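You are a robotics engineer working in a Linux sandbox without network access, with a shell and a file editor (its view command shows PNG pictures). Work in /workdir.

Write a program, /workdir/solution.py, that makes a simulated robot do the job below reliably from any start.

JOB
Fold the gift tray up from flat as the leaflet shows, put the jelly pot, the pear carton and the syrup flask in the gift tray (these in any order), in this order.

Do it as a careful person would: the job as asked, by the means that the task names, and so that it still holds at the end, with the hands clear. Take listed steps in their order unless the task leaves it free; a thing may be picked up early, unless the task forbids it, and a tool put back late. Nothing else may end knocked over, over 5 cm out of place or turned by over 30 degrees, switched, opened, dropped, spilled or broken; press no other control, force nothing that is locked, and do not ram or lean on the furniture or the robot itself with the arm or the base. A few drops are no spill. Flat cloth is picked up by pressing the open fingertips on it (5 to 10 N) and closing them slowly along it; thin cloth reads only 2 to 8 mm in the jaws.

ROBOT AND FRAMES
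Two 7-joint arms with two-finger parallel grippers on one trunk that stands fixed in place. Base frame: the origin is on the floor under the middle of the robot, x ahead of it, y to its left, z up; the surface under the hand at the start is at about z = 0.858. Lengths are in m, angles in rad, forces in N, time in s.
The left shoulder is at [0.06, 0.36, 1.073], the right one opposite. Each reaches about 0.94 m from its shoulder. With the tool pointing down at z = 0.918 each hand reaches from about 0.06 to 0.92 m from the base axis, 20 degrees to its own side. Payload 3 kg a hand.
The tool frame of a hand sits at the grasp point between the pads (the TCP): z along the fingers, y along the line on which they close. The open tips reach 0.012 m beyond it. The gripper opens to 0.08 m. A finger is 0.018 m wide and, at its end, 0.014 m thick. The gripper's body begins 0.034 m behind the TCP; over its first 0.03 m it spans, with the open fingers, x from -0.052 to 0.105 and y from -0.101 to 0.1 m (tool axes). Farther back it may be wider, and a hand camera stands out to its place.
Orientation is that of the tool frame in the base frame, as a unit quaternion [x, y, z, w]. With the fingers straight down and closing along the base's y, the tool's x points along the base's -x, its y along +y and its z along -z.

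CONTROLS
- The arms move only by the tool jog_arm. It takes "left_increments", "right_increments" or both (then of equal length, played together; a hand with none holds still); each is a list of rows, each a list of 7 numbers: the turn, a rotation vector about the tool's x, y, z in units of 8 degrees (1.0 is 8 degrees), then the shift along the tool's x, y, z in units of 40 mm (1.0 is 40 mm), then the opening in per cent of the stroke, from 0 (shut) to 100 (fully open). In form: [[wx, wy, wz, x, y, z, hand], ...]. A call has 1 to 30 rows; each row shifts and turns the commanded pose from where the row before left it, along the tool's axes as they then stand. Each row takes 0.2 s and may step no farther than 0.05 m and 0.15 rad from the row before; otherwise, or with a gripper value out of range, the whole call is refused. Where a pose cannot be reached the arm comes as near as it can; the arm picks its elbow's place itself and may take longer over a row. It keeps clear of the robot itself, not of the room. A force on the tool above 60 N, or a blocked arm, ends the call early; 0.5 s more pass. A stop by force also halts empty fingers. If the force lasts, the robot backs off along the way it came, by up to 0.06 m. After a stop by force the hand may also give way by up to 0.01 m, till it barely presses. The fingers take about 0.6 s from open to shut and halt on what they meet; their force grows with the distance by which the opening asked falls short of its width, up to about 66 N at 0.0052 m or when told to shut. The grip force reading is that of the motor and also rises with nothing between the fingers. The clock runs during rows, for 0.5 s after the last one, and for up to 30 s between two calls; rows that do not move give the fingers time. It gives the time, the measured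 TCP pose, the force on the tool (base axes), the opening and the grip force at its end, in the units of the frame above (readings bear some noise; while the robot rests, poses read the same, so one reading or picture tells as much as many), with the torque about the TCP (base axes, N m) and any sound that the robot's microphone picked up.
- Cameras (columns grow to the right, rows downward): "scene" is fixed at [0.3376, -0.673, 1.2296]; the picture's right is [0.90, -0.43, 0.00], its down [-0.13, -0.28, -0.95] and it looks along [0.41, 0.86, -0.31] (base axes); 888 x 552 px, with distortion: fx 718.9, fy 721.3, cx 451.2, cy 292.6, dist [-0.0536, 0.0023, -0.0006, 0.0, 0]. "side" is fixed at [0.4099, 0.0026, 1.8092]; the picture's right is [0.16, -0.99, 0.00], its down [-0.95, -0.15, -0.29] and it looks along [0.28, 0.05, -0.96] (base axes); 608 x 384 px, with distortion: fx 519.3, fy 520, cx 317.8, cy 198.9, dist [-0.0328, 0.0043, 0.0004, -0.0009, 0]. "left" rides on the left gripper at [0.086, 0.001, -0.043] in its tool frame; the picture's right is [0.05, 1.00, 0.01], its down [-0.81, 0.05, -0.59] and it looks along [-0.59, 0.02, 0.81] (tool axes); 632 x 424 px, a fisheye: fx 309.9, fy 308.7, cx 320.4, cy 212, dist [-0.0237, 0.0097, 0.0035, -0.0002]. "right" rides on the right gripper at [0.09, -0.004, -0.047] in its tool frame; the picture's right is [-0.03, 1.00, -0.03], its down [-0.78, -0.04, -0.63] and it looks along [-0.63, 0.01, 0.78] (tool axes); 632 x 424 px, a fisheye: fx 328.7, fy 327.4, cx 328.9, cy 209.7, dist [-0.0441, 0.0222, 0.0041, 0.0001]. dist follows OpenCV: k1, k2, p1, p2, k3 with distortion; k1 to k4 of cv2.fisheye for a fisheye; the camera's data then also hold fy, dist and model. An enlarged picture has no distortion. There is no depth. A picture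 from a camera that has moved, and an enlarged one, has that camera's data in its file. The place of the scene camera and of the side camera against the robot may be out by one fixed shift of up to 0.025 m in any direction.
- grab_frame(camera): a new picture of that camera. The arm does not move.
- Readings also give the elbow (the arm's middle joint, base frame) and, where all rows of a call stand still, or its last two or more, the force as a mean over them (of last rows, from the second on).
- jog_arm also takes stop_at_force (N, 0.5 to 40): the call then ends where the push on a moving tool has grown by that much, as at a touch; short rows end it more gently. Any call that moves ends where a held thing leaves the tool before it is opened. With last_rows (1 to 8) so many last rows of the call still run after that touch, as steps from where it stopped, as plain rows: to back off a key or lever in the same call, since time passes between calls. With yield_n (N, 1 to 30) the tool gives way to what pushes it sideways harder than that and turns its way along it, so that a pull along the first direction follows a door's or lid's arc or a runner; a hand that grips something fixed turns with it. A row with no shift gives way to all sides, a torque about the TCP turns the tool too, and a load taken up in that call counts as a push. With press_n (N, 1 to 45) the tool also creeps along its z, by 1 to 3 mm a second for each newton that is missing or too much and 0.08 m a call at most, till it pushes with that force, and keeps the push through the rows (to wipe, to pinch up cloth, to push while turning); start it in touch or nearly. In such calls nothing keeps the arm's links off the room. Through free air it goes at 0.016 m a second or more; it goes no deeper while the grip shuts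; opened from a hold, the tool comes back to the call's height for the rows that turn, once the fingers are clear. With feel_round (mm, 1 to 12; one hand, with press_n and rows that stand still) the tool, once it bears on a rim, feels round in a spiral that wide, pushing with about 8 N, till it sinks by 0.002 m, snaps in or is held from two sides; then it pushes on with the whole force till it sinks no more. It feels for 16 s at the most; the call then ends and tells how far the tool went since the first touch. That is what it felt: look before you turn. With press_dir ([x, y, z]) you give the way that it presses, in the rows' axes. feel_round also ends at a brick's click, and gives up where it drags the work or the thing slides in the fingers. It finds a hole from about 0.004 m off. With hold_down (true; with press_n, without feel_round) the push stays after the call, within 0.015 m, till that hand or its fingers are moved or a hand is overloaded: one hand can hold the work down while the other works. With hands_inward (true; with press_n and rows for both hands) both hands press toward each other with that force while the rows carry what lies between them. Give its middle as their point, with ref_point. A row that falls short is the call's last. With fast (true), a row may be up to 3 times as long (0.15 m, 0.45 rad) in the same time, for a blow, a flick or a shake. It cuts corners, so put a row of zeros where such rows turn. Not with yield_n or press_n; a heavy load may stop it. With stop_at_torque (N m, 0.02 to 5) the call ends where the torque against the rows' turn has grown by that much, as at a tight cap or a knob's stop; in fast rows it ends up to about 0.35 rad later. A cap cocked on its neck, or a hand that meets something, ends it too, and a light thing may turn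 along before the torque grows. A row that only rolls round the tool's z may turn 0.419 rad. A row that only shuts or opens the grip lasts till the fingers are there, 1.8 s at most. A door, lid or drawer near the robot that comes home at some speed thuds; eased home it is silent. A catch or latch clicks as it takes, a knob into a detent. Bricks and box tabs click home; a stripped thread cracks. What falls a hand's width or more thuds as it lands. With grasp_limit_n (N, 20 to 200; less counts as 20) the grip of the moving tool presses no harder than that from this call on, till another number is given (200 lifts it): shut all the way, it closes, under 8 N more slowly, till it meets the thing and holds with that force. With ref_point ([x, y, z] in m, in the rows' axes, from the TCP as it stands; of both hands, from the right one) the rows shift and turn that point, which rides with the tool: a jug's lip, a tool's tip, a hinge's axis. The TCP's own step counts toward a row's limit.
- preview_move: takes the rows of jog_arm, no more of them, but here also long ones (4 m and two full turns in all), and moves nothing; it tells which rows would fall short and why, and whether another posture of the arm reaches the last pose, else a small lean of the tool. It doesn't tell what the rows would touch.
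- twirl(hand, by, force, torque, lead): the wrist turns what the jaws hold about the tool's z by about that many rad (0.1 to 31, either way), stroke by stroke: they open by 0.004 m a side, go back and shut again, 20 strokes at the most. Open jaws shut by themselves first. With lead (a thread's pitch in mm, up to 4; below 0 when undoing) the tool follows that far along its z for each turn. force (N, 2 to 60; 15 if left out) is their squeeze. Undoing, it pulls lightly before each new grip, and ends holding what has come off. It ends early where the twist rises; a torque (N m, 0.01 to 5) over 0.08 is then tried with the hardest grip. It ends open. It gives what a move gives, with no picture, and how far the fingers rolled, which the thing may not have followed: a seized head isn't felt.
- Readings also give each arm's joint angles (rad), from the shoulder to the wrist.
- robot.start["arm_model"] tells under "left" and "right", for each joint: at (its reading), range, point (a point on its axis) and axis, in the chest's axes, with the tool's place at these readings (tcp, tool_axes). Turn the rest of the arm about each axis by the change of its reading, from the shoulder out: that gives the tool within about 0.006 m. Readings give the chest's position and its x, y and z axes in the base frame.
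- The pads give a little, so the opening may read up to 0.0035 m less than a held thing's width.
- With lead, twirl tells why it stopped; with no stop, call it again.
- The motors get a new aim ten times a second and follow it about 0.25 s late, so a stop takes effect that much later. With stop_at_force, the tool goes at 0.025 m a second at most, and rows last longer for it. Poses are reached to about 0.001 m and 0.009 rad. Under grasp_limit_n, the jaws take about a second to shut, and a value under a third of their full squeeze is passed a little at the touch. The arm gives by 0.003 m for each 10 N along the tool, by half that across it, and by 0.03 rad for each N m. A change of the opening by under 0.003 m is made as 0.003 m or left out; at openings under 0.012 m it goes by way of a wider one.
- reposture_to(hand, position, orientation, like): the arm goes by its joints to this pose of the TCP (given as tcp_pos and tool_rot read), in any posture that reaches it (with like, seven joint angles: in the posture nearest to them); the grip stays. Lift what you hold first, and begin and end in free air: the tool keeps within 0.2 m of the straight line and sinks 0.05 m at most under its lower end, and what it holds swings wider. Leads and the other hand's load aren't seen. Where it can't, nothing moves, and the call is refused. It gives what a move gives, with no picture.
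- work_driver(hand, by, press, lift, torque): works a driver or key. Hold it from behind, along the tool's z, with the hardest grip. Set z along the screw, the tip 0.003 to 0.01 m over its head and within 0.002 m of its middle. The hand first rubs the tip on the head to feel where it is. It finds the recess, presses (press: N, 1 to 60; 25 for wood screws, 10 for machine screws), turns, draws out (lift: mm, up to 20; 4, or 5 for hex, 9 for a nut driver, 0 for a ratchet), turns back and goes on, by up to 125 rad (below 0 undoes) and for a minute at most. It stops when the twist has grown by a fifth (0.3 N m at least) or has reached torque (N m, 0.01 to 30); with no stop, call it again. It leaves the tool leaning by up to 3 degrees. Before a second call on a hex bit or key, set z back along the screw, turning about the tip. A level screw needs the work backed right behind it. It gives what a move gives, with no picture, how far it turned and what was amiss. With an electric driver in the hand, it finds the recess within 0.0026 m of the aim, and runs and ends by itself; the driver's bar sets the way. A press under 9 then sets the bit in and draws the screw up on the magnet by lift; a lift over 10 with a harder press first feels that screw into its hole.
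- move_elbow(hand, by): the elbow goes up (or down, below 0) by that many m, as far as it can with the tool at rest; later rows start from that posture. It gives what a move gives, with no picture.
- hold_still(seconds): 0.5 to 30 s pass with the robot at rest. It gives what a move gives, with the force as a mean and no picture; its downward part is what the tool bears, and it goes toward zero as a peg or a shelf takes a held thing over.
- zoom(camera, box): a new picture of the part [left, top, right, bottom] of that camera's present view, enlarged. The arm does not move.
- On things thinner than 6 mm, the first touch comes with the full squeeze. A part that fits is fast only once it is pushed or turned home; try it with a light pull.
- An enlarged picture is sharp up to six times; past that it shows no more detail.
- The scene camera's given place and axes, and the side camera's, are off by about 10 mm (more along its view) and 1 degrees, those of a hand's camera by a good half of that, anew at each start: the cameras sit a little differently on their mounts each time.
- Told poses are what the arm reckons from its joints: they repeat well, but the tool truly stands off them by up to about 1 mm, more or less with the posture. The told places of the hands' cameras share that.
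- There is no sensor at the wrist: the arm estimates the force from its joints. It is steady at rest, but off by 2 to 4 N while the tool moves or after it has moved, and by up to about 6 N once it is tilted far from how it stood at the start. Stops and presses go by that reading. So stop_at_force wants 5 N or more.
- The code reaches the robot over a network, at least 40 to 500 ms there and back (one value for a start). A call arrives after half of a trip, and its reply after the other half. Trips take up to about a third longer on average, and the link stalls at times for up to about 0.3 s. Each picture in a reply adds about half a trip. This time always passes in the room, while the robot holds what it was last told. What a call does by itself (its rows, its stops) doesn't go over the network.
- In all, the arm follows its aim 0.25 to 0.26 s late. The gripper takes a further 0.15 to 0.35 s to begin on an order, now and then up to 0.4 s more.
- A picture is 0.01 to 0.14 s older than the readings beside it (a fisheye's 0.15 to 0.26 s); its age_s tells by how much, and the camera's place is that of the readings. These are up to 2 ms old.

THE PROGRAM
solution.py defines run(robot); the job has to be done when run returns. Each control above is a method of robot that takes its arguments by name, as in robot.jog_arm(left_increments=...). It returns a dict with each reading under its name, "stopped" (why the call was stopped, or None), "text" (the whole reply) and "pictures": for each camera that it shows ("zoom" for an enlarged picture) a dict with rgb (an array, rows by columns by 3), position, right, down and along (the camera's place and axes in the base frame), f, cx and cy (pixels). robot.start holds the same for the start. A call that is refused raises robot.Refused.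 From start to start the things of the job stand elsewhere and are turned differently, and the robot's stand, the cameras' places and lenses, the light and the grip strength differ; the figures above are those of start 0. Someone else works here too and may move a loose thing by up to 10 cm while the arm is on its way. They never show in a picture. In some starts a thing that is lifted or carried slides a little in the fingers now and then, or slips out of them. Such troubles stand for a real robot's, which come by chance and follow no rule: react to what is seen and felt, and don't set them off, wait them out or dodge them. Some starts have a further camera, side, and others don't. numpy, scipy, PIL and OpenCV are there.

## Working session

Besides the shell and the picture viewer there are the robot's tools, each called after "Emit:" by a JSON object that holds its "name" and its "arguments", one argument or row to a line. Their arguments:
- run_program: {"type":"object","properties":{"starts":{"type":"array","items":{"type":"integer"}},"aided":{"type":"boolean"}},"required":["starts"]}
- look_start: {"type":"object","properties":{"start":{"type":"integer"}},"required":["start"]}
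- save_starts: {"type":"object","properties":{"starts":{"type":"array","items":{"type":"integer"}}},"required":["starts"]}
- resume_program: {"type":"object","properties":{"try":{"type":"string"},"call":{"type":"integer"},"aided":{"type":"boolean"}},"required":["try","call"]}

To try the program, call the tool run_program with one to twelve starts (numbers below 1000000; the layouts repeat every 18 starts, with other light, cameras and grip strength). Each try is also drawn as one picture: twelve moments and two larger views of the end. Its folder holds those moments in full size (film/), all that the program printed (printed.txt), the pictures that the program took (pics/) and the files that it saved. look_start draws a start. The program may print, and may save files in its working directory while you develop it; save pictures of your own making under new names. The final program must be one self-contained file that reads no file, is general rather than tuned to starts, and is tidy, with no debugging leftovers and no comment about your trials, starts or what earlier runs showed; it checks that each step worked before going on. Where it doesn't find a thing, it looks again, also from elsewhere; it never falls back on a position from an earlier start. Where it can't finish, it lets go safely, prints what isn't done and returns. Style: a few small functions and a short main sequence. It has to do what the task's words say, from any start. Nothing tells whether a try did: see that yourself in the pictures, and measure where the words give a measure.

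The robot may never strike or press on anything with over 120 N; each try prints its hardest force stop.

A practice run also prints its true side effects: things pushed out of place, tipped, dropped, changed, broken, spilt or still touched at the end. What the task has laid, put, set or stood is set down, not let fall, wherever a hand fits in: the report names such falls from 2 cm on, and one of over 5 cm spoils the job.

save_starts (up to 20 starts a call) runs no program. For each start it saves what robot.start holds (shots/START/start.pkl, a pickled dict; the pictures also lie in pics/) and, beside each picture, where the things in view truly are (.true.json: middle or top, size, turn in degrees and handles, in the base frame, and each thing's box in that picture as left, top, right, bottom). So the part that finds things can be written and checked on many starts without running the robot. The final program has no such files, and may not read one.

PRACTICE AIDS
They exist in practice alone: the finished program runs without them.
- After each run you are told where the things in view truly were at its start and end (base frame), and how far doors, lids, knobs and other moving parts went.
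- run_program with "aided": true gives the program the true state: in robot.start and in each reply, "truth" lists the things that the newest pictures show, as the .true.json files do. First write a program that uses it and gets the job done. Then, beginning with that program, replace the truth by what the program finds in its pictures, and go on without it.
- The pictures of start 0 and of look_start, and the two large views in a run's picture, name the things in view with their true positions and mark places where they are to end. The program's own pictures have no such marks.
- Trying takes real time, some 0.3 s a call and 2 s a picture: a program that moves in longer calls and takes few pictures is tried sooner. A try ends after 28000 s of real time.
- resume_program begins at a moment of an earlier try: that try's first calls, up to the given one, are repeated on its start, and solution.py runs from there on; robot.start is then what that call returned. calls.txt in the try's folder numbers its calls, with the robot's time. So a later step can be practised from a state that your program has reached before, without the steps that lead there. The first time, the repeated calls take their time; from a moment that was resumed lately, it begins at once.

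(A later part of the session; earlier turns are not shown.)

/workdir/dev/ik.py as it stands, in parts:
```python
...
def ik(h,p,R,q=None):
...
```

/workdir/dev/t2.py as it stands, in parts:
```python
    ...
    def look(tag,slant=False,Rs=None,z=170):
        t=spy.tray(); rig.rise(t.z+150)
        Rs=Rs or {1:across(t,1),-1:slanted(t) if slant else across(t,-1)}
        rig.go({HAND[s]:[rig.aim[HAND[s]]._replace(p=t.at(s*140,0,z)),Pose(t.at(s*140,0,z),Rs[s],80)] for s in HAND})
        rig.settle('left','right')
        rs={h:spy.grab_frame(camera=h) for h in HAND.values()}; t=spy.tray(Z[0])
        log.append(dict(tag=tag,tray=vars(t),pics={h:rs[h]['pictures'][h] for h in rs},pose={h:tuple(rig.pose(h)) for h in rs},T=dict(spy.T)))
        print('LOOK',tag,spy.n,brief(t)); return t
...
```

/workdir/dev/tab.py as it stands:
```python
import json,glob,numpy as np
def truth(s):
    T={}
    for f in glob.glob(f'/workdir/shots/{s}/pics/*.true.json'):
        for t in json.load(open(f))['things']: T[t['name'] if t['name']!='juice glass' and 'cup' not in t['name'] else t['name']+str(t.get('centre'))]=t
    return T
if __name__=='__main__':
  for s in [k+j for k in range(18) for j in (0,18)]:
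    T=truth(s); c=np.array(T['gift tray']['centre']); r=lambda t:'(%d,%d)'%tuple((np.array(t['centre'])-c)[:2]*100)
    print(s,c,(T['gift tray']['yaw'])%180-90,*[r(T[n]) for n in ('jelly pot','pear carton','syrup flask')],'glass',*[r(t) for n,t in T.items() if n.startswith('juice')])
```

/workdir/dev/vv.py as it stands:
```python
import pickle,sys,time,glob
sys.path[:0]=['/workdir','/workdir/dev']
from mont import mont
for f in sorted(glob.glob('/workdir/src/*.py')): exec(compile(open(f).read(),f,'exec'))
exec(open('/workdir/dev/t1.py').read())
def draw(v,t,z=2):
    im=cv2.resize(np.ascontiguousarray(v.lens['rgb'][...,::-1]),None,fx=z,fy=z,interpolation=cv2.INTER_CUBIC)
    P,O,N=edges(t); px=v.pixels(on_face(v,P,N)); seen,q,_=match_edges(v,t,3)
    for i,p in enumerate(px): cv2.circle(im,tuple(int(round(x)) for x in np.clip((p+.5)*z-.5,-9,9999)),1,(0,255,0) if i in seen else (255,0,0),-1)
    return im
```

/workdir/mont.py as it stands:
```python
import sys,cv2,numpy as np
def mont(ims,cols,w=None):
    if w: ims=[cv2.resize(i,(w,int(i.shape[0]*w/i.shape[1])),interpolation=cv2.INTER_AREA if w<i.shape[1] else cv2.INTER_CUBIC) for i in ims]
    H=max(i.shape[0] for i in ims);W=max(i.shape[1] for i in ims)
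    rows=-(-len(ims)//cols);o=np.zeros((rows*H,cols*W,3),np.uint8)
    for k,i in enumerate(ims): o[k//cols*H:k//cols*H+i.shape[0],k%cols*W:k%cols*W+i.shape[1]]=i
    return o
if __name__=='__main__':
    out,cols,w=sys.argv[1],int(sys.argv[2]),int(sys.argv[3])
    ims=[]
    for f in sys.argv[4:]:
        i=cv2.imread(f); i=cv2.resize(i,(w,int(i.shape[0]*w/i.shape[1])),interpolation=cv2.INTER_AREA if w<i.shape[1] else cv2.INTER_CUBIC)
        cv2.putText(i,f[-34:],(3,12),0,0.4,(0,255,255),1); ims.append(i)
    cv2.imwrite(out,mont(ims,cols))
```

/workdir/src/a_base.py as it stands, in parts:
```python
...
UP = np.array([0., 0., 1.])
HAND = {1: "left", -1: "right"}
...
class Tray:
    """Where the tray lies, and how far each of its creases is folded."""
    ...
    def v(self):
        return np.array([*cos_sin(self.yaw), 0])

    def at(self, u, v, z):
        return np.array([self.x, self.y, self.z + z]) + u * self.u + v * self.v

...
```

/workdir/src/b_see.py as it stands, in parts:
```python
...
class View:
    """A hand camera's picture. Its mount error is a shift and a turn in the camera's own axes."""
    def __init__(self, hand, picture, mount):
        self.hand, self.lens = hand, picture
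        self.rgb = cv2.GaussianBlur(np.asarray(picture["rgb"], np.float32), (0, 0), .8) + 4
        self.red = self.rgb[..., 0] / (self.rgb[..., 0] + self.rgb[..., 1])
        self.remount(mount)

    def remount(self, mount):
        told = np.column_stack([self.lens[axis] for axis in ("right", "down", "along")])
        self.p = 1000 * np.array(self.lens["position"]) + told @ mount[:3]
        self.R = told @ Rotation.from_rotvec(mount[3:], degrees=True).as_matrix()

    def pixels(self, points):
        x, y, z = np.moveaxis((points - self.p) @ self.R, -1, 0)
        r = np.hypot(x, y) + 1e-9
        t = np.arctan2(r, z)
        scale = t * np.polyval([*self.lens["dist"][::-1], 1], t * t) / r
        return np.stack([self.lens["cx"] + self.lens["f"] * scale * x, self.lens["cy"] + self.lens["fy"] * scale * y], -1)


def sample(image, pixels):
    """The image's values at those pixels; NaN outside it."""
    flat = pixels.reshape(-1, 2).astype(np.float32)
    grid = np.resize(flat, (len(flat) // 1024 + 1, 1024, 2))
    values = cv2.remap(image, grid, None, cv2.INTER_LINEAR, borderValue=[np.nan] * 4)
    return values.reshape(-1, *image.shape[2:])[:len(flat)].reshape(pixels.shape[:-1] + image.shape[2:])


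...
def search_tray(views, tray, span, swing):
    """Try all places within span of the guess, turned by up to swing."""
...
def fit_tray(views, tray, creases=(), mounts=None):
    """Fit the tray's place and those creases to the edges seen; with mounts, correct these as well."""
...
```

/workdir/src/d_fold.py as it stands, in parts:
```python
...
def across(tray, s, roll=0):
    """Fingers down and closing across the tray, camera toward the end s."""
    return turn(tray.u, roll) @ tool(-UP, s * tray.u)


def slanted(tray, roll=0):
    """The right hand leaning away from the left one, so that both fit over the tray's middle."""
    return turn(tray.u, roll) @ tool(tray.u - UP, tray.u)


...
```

```bash
cd /workdir && cat > src/c_plan.py <<'E'


# ---------------------------------------------------------------- making room

CELL = 4
GRID = np.stack(np.meshgrid(np.arange(200., 1000, CELL), np.arange(-600., 800, CELL), [0.], indexing="ij"), -1)[:, :, 0]


def tints(view, z):
    """For each cell of the table, how much redder and bluer than the wood it looks."""
    logs = np.log(sample(view.rgb, view.pixels(GRID + UP * z)))
    tint = logs[..., ::2] - logs[..., 1:2]
    tint[np.linalg.norm((GRID - view.p)[..., :2], axis=-1) > 1.5 * (view.p[2] - z)] = np.nan
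    return tint - np.nanmedian(tint[abs(GRID[..., 0] - 500) < 150], axis=0)
E
cat > dev/v3.py <<'E'
exec(open('/workdir/dev/vv.py').read())
import warnings; warnings.simplefilter('ignore')
ims=[]
for r in sorted(glob.glob('runs/061_*')):
    L=pickle.load(open(f'{r}/log.pkl','rb')); M={h:np.zeros(6) for h in HAND.values()}
    vs=[View(h,e['pics'][h],M[h]) for e in L if e['tag']=='survey' for h in M]; T=Tray(**L[0]['tray'])
    t=fit_tray(vs,search_tray(vs,Tray(620,150,0,860),264,90),mounts=M)
    A=np.array([tints(v,t.z) for v in vs]); d=np.nanmin(np.linalg.norm(A,axis=-1),0); b=np.nanmax(A[...,1]-A[...,0],0)
    rgb=np.nanmedian([sample(v.rgb,v.pixels(GRID+UP*t.z)) for v in vs],0)
    f=lambda a:np.nan_to_num(a).clip(0,255).astype('u1')[::-1,::-1]
    ims+=[f(rgb[...,::-1]),cv2.applyColorMap(f(d*500),cv2.COLORMAP_JET)]
cv2.imwrite('v/a.png',cv2.resize(mont(ims,4),None,fx=1.3,fy=1.3))
E
python3 dev/v3.py
```

```text
(no output)
```

View /workdir/v/a.png

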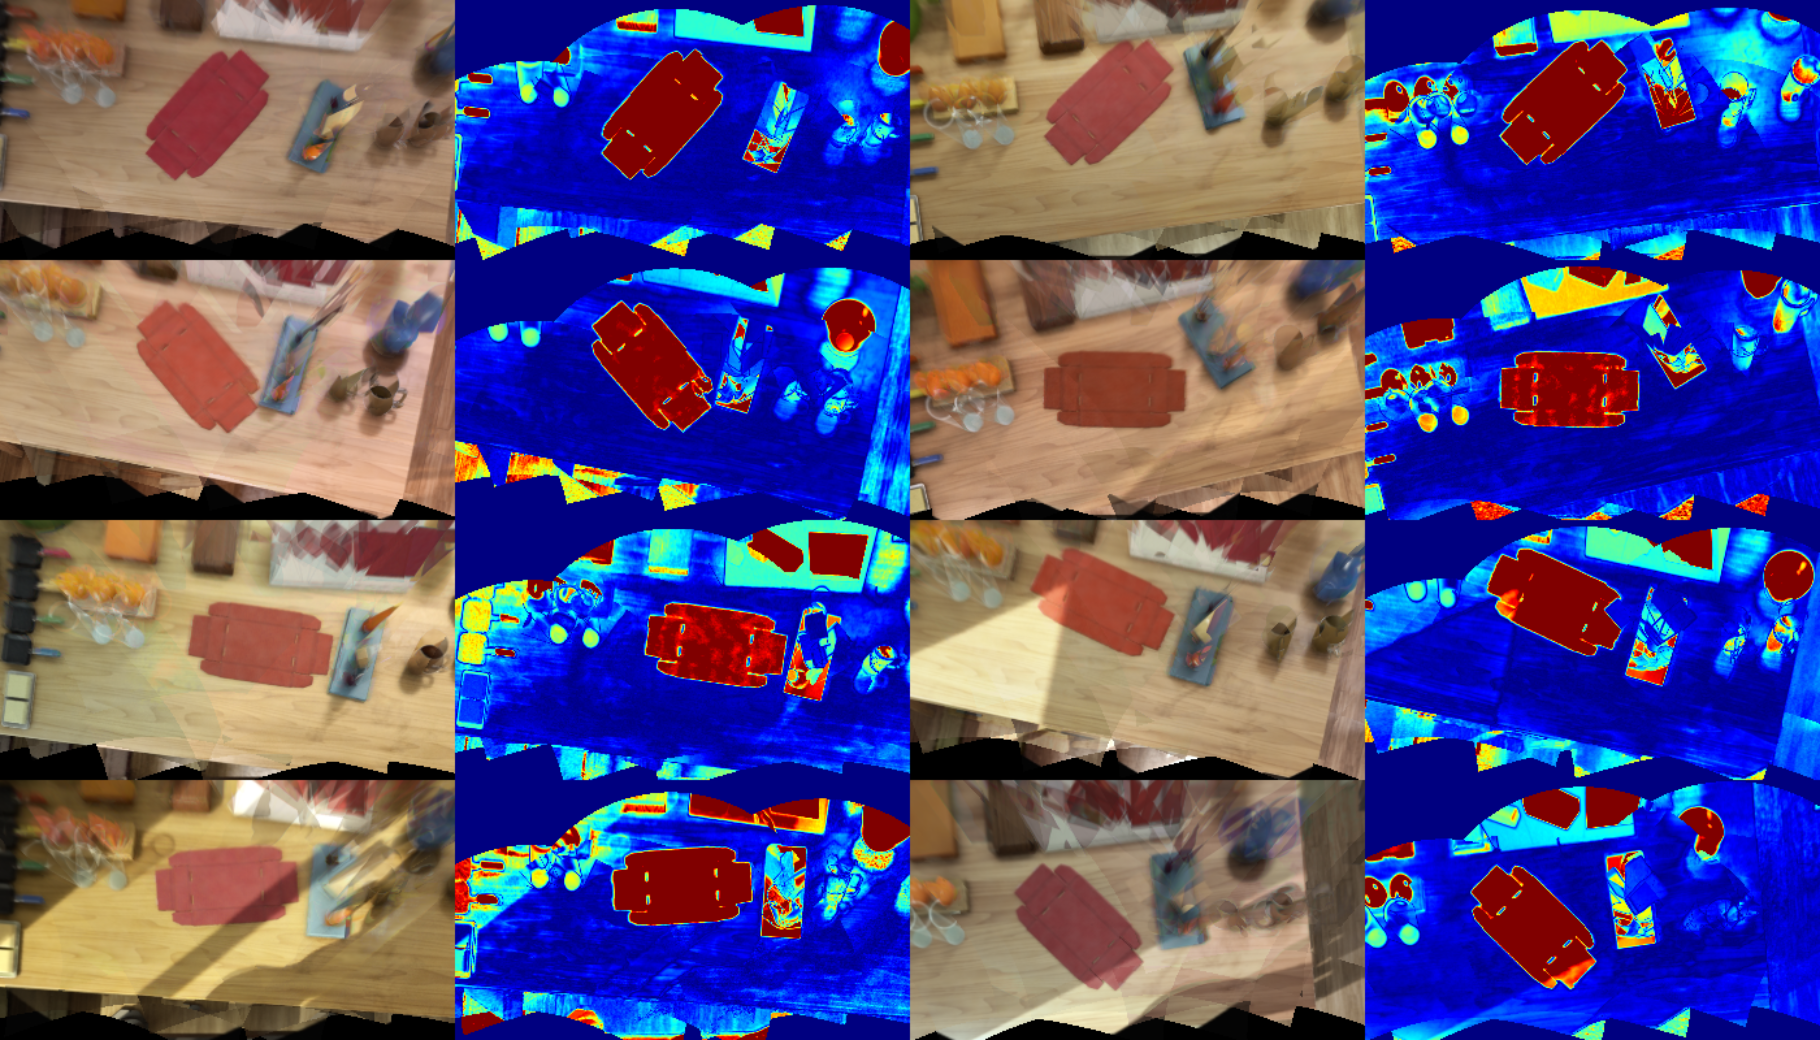

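```bash
cd /workdir && cat > dev/v3.py <<'E'
exec(open('/workdir/dev/vv.py').read())
ims=[]
for r in (0,5,9,16):
    L=pickle.load(open(f'runs/061_start{r}/log.pkl','rb'))
    ims+=[e['pics']['right']['rgb'][:380,60:580,::-1] for e in L if e['tag']=='items']
cv2.imwrite('v/a.png',mont(ims,3))
E
python3 dev/v3.py
```

```text
(no output)
```

View /workdir/v/a.png

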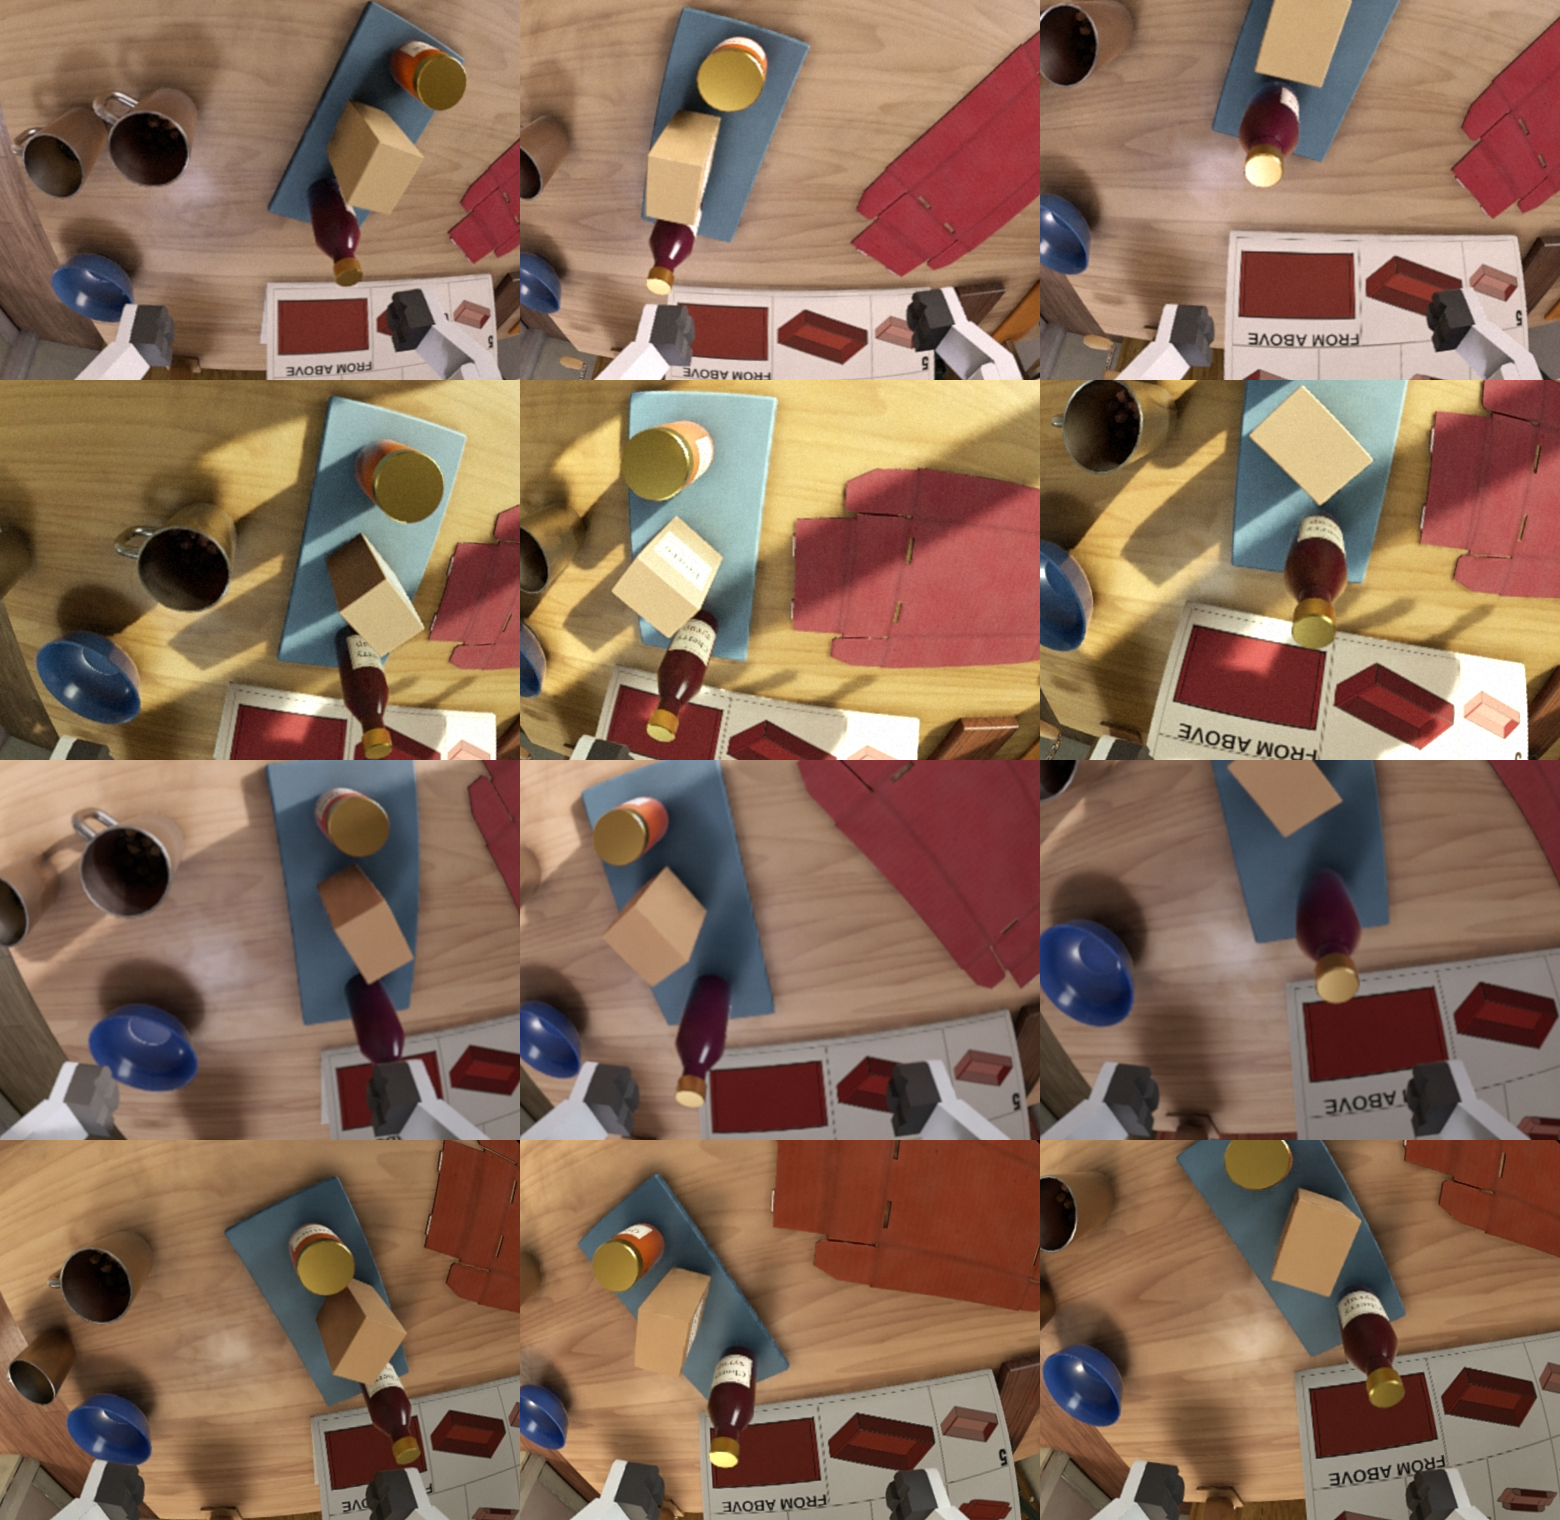

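```bash
cd /workdir && python3 - <<'E'
import sys; sys.path.insert(0,'dev')
from tab import truth; import numpy as np
for n in ('jelly pot','pear carton','syrup flask'):
    a=np.array([truth(s)[n]['size'] for s in range(36)])*1000; print(n,a.min(0),a.max(0),np.abs(a[:18]-a[18:]).max(), {truth(s)[n]['tilt'] for s in range(36)})
E
cat > src/e_items.py <<'E'


# ---------------------------------------------------------------- seeing the gifts

# Least and greatest length, width and height; outline of a round one as (radius, height) shares;
# the height share at which its telling colour lies, and that colour's tint against the wood.
Kind = namedtuple("Kind", "name least most profile mark tint")
POT = Kind("jelly pot", (41, 41, 55), (55, 55, 73), [(.96, 0), (.96, .8), (.97, 1)], 1, (-.1, -.6))
CARTON = Kind("pear carton", (49, 34, 75), (64, 46, 96), None, 1, (0, -.1))
FLASK = Kind("syrup flask", (36, 36, 115), (48, 48, 146), [(1, 0), (1, .58), (.45, .8), (.5, .9), (.5, 1)], .65, (.7, .7))
Gift = namedtuple("Gift", "kind x y foot yaw length width height")


def gift_edges(kind, shapes, eye):
    """Points on the edges of many guessed shapes, the edges' directions, and which face the eye."""
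    x, y, foot, yaw, length, width, height = shapes.T[:, :, None, None]
    base = np.concatenate([x, y, foot], -1)
    gaze = eye - base

    def flat(angle):
        return np.concatenate([np.cos(angle), np.sin(angle), 0 * angle], -1)

    if kind.profile is None:
        a, b = flat(np.radians(yaw)) * length / 2, flat(np.radians(yaw + 90)) * width / 2
        sides, parts, t = [a, b, -a, -b], [], np.linspace(.15, .85, 3)[:, None]
        shows = [((gaze - side) * side).sum(-1) > 0 for side in sides]
        for i, side in enumerate(sides):
            rim = base + side + (2 * t - 1) * sides[i - 1]
            parts += [(rim + height * UP, sides[i - 1], True), (rim, sides[i - 1], shows[i]),
                      (base + side + sides[i - 1] + t * height * UP, UP, shows[i] ^ shows[i - 1])]
    else:
        (radii, levels), facing = np.transpose(kind.profile), np.arctan2(gaze[..., 1:2], gaze[..., :1])
        ring, arc = np.radians(np.arange(0, 360, 24))[:, None], facing + np.linspace(-.8, .8, 3)[:, None]
        parts = [(base + height * UP + flat(ring) * radii[-1] * length / 2, flat(ring + np.pi / 2), True),
                 (base + flat(arc) * radii[0] * length / 2, flat(arc + np.pi / 2), True)]
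        t = np.linspace(.1, .95, kind.most[2] // 14)[:, None]
        r = np.interp(t, levels, radii) * length / 2
        slope = (np.interp(t + .01, levels, radii) * length / 2 - r) / (.01 * height)
        graze = (r + slope * (gaze[..., 2:] - t * height)) / np.hypot(gaze[..., :1], gaze[..., 1:2])
        for sign in (1, -1):
            way = flat(facing + sign * np.arccos(np.clip(graze, -1, 1)))
            parts.append((base + t * height * UP + r * way, UP + slope * way, abs(graze[..., 0]) < 1))
    points = [part[0] for part in parts]
    return (np.concatenate(points, 1), np.concatenate([np.broadcast_to(part[1], part[0].shape) for part in parts], 1),
            np.concatenate([np.broadcast_to(part[2], part[0].shape[:2]) for part in parts], 1))


def gift_scores(views, kind, shapes, reach):
    """How well each guessed shape fits the pictures' edges and colours, from 0 to 1."""
    found, wanted, hues = 0, 20, []
    for view in views:
        points, ways, shows = gift_edges(kind, shapes, view.p)
        aside = np.cross(ways, points - view.p)
        aside *= reach / np.linalg.norm(aside, axis=-1, keepdims=True)
        step = np.linalg.norm(np.log(sample(view.rgb, view.pixels(points + aside))
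                                     / sample(view.rgb, view.pixels(points - aside))), axis=-1)
        shows = shows & np.isfinite(step)
        found, wanted = found + np.where(shows, step / (step + .15), 0).sum(1), wanted + shows.sum(1)
        mark = shapes[:, :3] + kind.mark * shapes[:, 6:] * UP
        hues.append(np.nan_to_num(np.linalg.norm(view.tint(mark) - kind.tint, axis=-1), nan=.5))
    return found / wanted - .3 * np.clip(hues, .2, .8).mean(0) + .06


def find_gift(views, kind, places, table, size=None):
    """Breed the best fitting shape from guesses at the given places. Returns it and its score."""
    rng = np.random.default_rng(0)
    low, high = (np.r_[-np.inf, -np.inf, table, -np.inf, size or kind.least], np.r_[np.inf, np.inf, table + 14, np.inf, size or kind.most])
    shapes = np.column_stack([places, rng.uniform([table, 0, *low[4:]], [table + 14, 180, *high[4:]], (len(places), 5))])
    for reach in (6, 5, 4, 3, 3, 2, 2, 2, 1.5, 1.5, 1, 1, 1, 1):
        scores = np.concatenate([gift_scores(views, kind, part, reach) for part in np.array_split(shapes, len(shapes) // 500 + 1)])
        best = shapes[np.argsort(-scores)[:int(4 * reach ** 2) + 6]]
        shapes = np.resize(best, (600, 7))
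        shapes[len(best):] += rng.normal(size=(600 - len(best), 7)) * reach * [.5, .5, .5, 1.2, .6, .6, .8]
        shapes = np.clip(shapes, low, high)
    return Gift(kind, *best[0]), scores.max()
E
python3 - <<'E'
s=open('/workdir/src/b_see.py').read()
s=s.replace('''        self.remount(mount)

''','''        logs = np.log(self.rgb)
        self.tints = logs[..., ::2] - logs[..., 1:2]
        self.tints -= np.median(self.tints[:len(logs) // 2], axis=(0, 1))
        self.remount(mount)

''',1).replace('''

def sample(image''','''
    def tint(self, points):
        """How much redder and bluer than the wood, which fills most of the view, those points look."""
        return sample(self.tints, self.pixels(points))


def sample(image''')
open('/workdir/src/b_see.py','w').write(s)
E
cat >> dev/vv.py <<'E'
def drawg(v,gs,z=2):
    im=cv2.resize(np.ascontiguousarray(v.lens['rgb'][...,::-1]),None,fx=z,fy=z,interpolation=cv2.INTER_CUBIC)
    for g in gs:
        P,W,S=gift_edges(g.kind,np.array([g[1:]]),v.p)
        for p in v.pixels(P[S]): cv2.circle(im,tuple(int(round(x)) for x in np.clip((p+.5)*z-.5,-9,9999)),2,(0,255,0),-1)
    return im
def trueg(T,k):
    t=T[k.name]; return Gift(k,*(1000*np.array([*t['centre'][:2],t['foot_top_z'][0]])),t['yaw']%180,*(1000*np.array(t['size'])))
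E
cat > dev/v3.py <<'E'
exec(open('/workdir/dev/vv.py').read())
ims=[]
for r in (0,4,5,9,10,12,16,17):
    L=pickle.load(open(f'runs/061_start{r}/log.pkl','rb')); M={h:np.zeros(6) for h in HAND.values()}; T=Tray(**L[0]['tray'])
    vs=[View(h,e['pics'][h],M[h]) for e in L if e['tag']=='survey' for h in M]; t=fit_tray(vs,T,mounts=M)
    vs=[View('right',e['pics']['right'],M['right']) for e in L if e['tag']=='items']; gs=[]
    for k in (POT,CARTON,FLASK):
        G=trueg(L[-1]['T'],k); c=trueg(L[-1]['T'],CARTON); t0=time.time()
        g,s=find_gift(vs,k,np.array(c[1:3])+np.random.normal(size=(8000,2))*[90,70],T.z); gs.append(g)
        d=np.array(g[1:])-G[1:]; d[3]=(d[3]+90)%180-90
        print(r,k.name[:5],d,'%.2f %.1fs'%(s,time.time()-t0),*[np.round(v.tint(np.array([g.x,g.y,g.foot+k.mark*g.height])),1) for v in vs])
    if r in(0,9,16): ims+=[drawg(vs[1],gs,3)[:1020,300:950]]
cv2.imwrite('v/a.png',mont(ims,3))
E
python3 dev/v3.py
```

```text
jelly pot [44. 44. 59.] [52. 52. 69.] 0.0 {0}
pear carton [52. 37. 79.] [60. 43. 91.] 0.0 {0}
syrup flask [ 39.  39. 121.] [ 45.  45. 140.] 0.0 {0}
0 jelly [  4.2   1.7   1.5 -48.    1.5   6.   -2.3] 0.54 0.3s [ 0.1 -0.9] [-0.  -0.5] [nan nan]
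0 pear  [ 5.6  0.9  1.1 -0.8 -0.1  0.  -0.3] 0.56 0.3s [-0.  -0.1] [-0.  -0.1] [-0.  -0.1]
0 syrup [ 3.6  1.7  0.4 19.1 -0.5  4.   2. ] 0.61 0.4s [0.7 0.4] [0.7 0.5] [0.9 0.5]
4 jelly [ 5.7 -0.1  0.5 55.   1.2  4.2 -0.6] 0.51 0.3s [ 0.1 -0.3] [-0.  -0.2] [nan nan]
4 pear  [ 4.7 -0.6  0.5  0.3 -0.4  0.1  2.4] 0.59 0.4s [-0. -0.] [-0. -0.] [-0.1 -0. ]
4 syrup [ 5.4 -0.6  0.5 65.3 -2.  -5.6  1.3] 0.63 0.4s [0.6 0.5] [0.6 0.5] [0.7 0.7]
5 jelly [ -7.1  -1.6   1.5 -30.9   0.   -9.6  -3.2] 0.55 0.3s [ 0.  -0.5] [-0.  -0.4] [nan nan]
5 pear  [-8.1 -1.9  1.7 -0.9 -0.6  0.  -0.1] 0.58 0.3s [-0.1  0.1] [-0.1  0.1] [-0.1 -0. ]
5 syrup [ -8.5  -2.1   2.5 -65.   -0.9  -0.1   0.1] 0.55 0.4s [0.6 0.3] [0.6 0.3] [0.5 0.1]
9 jelly [-1.6 -5.4  2.5 47.   1.7  7.6  0. ] 0.53 0.3s [ 0.1 -0.5] [ 0.  -0.5] [nan nan]
9 pear  [-2.5 -5.4  0.9  0.5 -0.5 -0.9  5.9] 0.52 0.3s [ 0.1 -0.1] [ 0.  -0.1] [ 0.  -0.1]
9 syrup [ -0.6  -8.   -1.2 -25.3  -4.6  -7.8 -24. ] 0.55 0.4s [0.8 0.5] [0.8 0.7] [0.7 0.6]
10 jelly [-2.3  1.3  1.4 33.7  1.7 -7.  -2.6] 0.59 0.3s [ 0.1 -0.5] [ 0.  -0.5] [nan nan]
10 pear  [-2.3  0.4 -0.3  0.4  0.6  0.1  0.7] 0.63 0.3s [-0.1 -0. ] [-0.1 -0.1] [-0.1 -0. ]
10 syrup [ -0.8  -0.    0.5 -19.9  -0.    1.2  -0.9] 0.53 0.4s [0.2 0.3] [0.2 0.2] [0.3 0.2]
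12 jelly [ -0.5  -7.3   1.4 -78.    0.8   0.3  -1.8] 0.54 0.3s [ 0.  -0.7] [-0.1 -0.4] [nan nan]
12 pear  [ 0.4 -8.8  2.1  0.3  0.9  0.1 -1.1] 0.53 0.3s [-0.1  0. ] [-0.  0.] [-0.  0.]
12 syrup [ -0.7  -8.5   2.5  18.4  -2.1   1.7 -16. ] 0.53 0.4s [0.5 0.3] [0.7 0.4] [0.8 0.4]
16 jelly [ -1.5  -1.2   1.3 -58.2   0.5  -0.3   0.5] 0.64 0.3s [-0.  -0.5] [-0.1 -0.5] [-0.1 -0.5]
16 pear  [-0.7 -0.9  0.7 -0.4 -1.3 -1.1  1.9] 0.54 0.3s [-0.  -0.1] [-0. -0.] [-0.  -0.1]
16 syrup [-2.9 -2.  -2.9 56.   0.3 -0.3  7.8] 0.55 0.4s [0.4 0.3] [0.4 0.4] [0.5 0.2]
17 jelly [ -6.   -2.    1.5 -20.   -1.3   1.2  -0. ] 0.48 0.3s [ 0.1 -0.6] [-0.1  0.2] [-0.2 -0. ]
17 pear  [-5.1 -2.4  0.2 -0.3  0.8 -0.   0.6] 0.53 0.3s [-0.  0.] [ 0. -0.] [-0.  -0.1]
17 syrup [-5.8 -2.4 -1.1 -3.2 -2.5 -0.4  2.6] 0.55 0.4s [0.5 0.5] [0.7 0.6] [nan nan]
```

View /workdir/v/a.png

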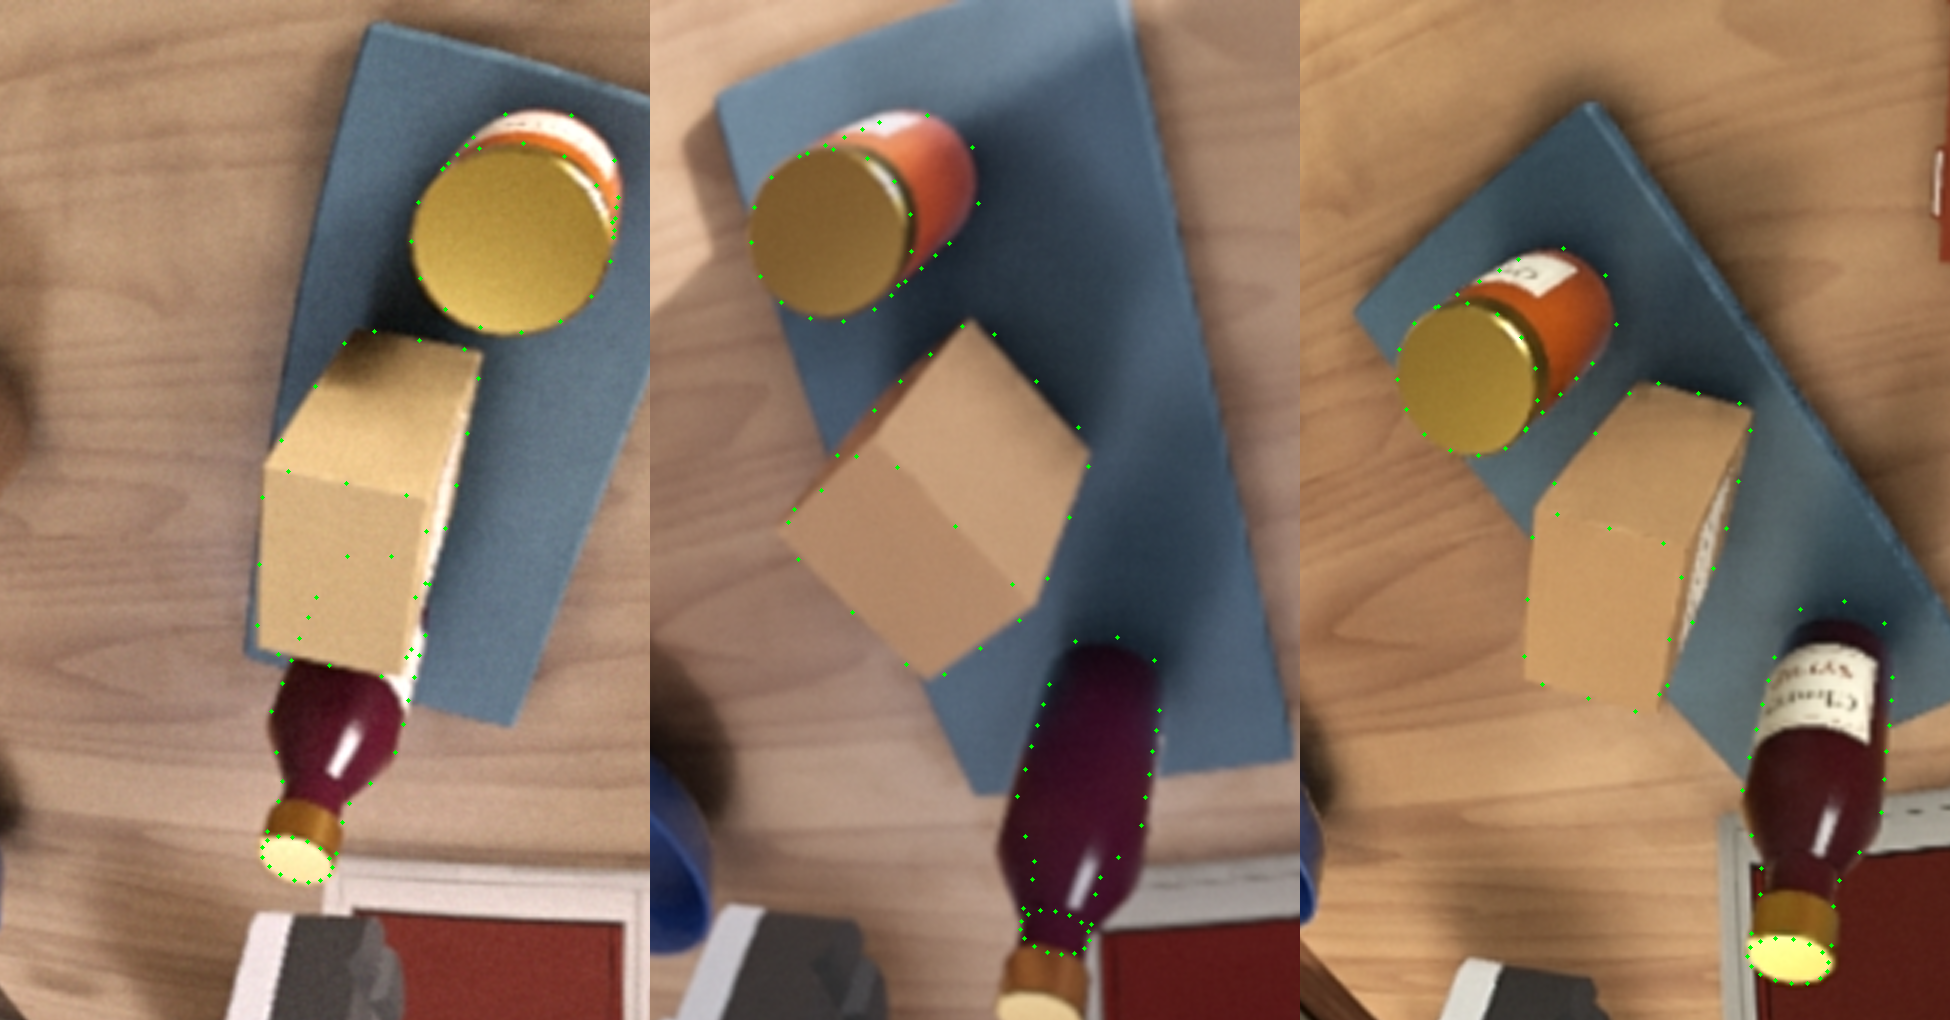

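```bash
cd /workdir && cat > dev/v4.py <<'E'
exec(open('/workdir/dev/vv.py').read())
ims=[]
for r in (0,4,5,9,12,16):
    L=pickle.load(open(f'runs/061_start{r}/log.pkl','rb')); M={h:np.zeros(6) for h in HAND.values()}; T=Tray(**L[0]['tray'])
    vs=[View(h,e['pics'][h],M[h]) for e in L if e['tag']=='survey' for h in M]; t=fit_tray(vs,T,mounts=M)
    vs=[View('right',e['pics']['right'],M['right']) for e in L if e['tag']=='items']
    c=trueg(L[-1]['T'],CARTON); g,s=find_gift(vs,CARTON,np.array(c[1:3])+np.random.normal(size=(2000,2))*10,T.z)
    G=trueg(L[-1]['T'],FLASK); b=np.array([G.x+g.x-c.x,G.y+g.y-c.y,G.foot]); v=vs[1]
    R_,Z=np.meshgrid(np.arange(-1.3,1.3,.01),np.arange(1.15,-.05,-.002)); d=v.p-b; f=np.arctan2(d[1],d[0]); rr=abs(R_)*G.length/2
    a=f+np.sign(R_)*np.arccos(rr/np.hypot(*d[:2])); P=b+np.stack([rr*np.cos(a),rr*np.sin(a),Z*G.height],-1)
    im=np.nan_to_num(sample(v.rgb,v.pixels(P)))[...,::-1].clip(0,255).astype('u1').copy()
    for z in np.arange(0,1.01,.1): im[int((1.15-z)/.002),::4]=(0,255,0)
    for x in (-1,-.5,.5,1): im[::4,int((x+1.3)/.01)]=(0,255,0)
    ims.append(im); print(r,[[np.round(v.tint(b+UP*G.height*m),1).tolist() for v in vs] for m in (.78,.9)].__repr__().replace('0000000','')[:0],*[np.array([v.tint(b+UP*G.height*m) for v in vs]).ravel() for m in (.6,.72,.87)])
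cv2.imwrite('v/a.png',mont(ims,6))
E
python3 dev/v4.py
```

```text
0  [0.5 0.3 0.8 0.6 0.9 0.5] [ 0.7  0.4  0.7  0.5  0.2 -0.4] [ 0.3 -0.8  0.2 -0.8 -0.2 -0.1]
4  [0.7 0.5 0.7 0.6 0.8 0.6] [0.7 0.5 0.6 0.5 0.6 0.4] [ 0.2 -0.4  0.3 -0.4 -0.1 -0.1]
5  [ 0.6  0.2  0.7  0.3  0.4 -0.1] [0.5 0.3 0.5 0.4 0.6 0.2] [ 0.2 -0.6  0.1 -0.6  0.1 -0.7]
9  [0.7 0.6 0.7 0.6 0.8 0.7] [0.6 0.6 0.  0.3 0.8 0.8] [-0.1  0.1  0.4 -0.   0.2 -0.4]
12  [0.5 0.3 0.7 0.4 0.8 0.4] [0.5 0.3 0.6 0.4 0.6 0.2] [ 0.2 -0.8  0.3 -0.7 -0.  -0.3]
16  [0.5 0.2 0.5 0.4 0.5 0.2] [0.4 0.3 0.2 0.4 0.5 0.3] [ 0.1 -0.7  0.1 -0.8  0.  -0.7]
```

View /workdir/v/a.png

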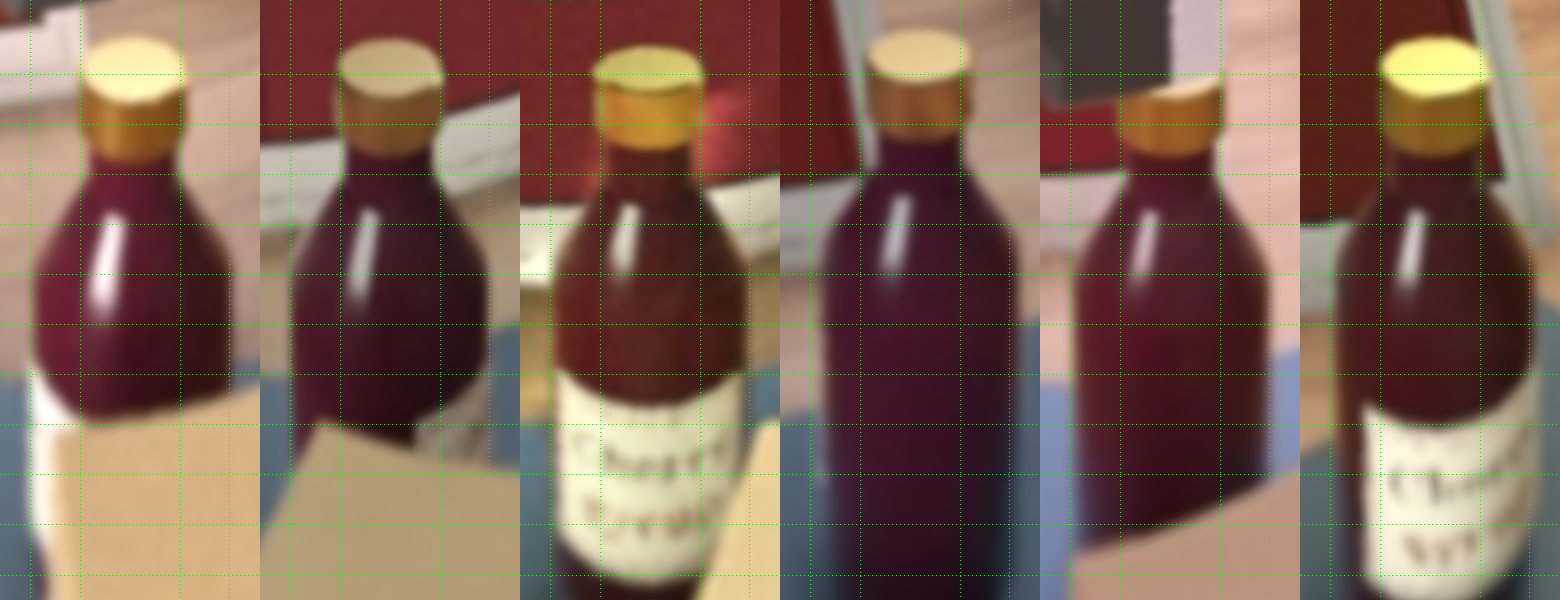

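```bash
cd /workdir && cat > dev/v5.py <<'E'
import sys; sys.path.insert(0,'dev')
import ik as K
exec(open('/workdir/dev/vv.py').read())
for y in (50,150,250,310):
  for yaw in (-25,-12,0,15,30):
    t=Tray(490,y,yaw,860); o=''
    for nm,h,R,pts in (('Rsl','right',slanted(t),[(-30,-140,20),(-30,140,20),(-140,0,170),(-30,-140,150)]),('Rac','right',across(t,-1),[(-150,115,150),(-112,-112,40)]),('Lac','left',across(t,1),[(30,-140,14),(30,-140,150),(30,140,14),(150,-112,40)])):
        w=(999,0,0)
        for p in pts:
            q,m,e=K.ik(h,t.at(*p)/1000,R); w=min(w,(np.degrees(m.min())-e*1000,m.argmin()+1,pts.index(p)))
        o+=f' {nm} {w[0]:4.0f} j{w[1]} p{w[2]}'
    print(y,yaw,o)
E
python3 dev/v5.py
```

```text
50 -25  Rsl    5 j5 p0 Rac   28 j4 p1 Lac   15 j4 p0
50 -12  Rsl   26 j4 p2 Rac   25 j4 p1 Lac   14 j4 p3
50 0  Rsl   23 j4 p3 Rac   25 j4 p1 Lac   10 j4 p3
50 15  Rsl   24 j4 p3 Rac   26 j4 p1 Lac    8 j4 p3
50 30  Rsl   31 j4 p0 Rac   30 j4 p1 Lac    9 j4 p3
150 -25  Rsl    3 j5 p0 Rac   44 j4 p1 Lac    7 j4 p0
150 -12  Rsl   32 j5 p0 Rac   40 j4 p1 Lac    6 j4 p0
150 0  Rsl   37 j4 p3 Rac   39 j4 p1 Lac    5 j4 p3
150 15  Rsl   36 j4 p3 Rac   39 j4 p1 Lac    0 j4 p3
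150 30  Rsl   40 j2 p1 Rac   42 j4 p1 Lac   -1 j4 p3
250 -25  Rsl  -38 j7 p3 Rac   63 j4 p1 Lac    3 j4 p0
250 -12  Rsl   15 j7 p3 Rac   58 j4 p1 Lac    1 j4 p0
250 0  Rsl   32 j7 p3 Rac   56 j4 p1 Lac    0 j4 p0
250 15  Rsl   32 j7 p1 Rac   54 j2 p0 Lac   -2 j4 p3
250 30  Rsl  -30 j7 p1 Rac   13 j4 p0 Lac   -6 j4 p3
310 -25  Rsl  -51 j7 p3 Rac   65 j2 p1 Lac    3 j4 p0
310 -12  Rsl   -6 j7 p3 Rac   66 j2 p0 Lac    0 j4 p0
310 0  Rsl   21 j7 p3 Rac   56 j2 p0 Lac   -2 j4 p0
310 15  Rsl  -27 j4 p1 Rac   17 j4 p0 Lac   -1 j4 p0
310 30  Rsl -5854 j7 p1 Rac -3633 j4 p0 Lac   -6 j4 p3
```

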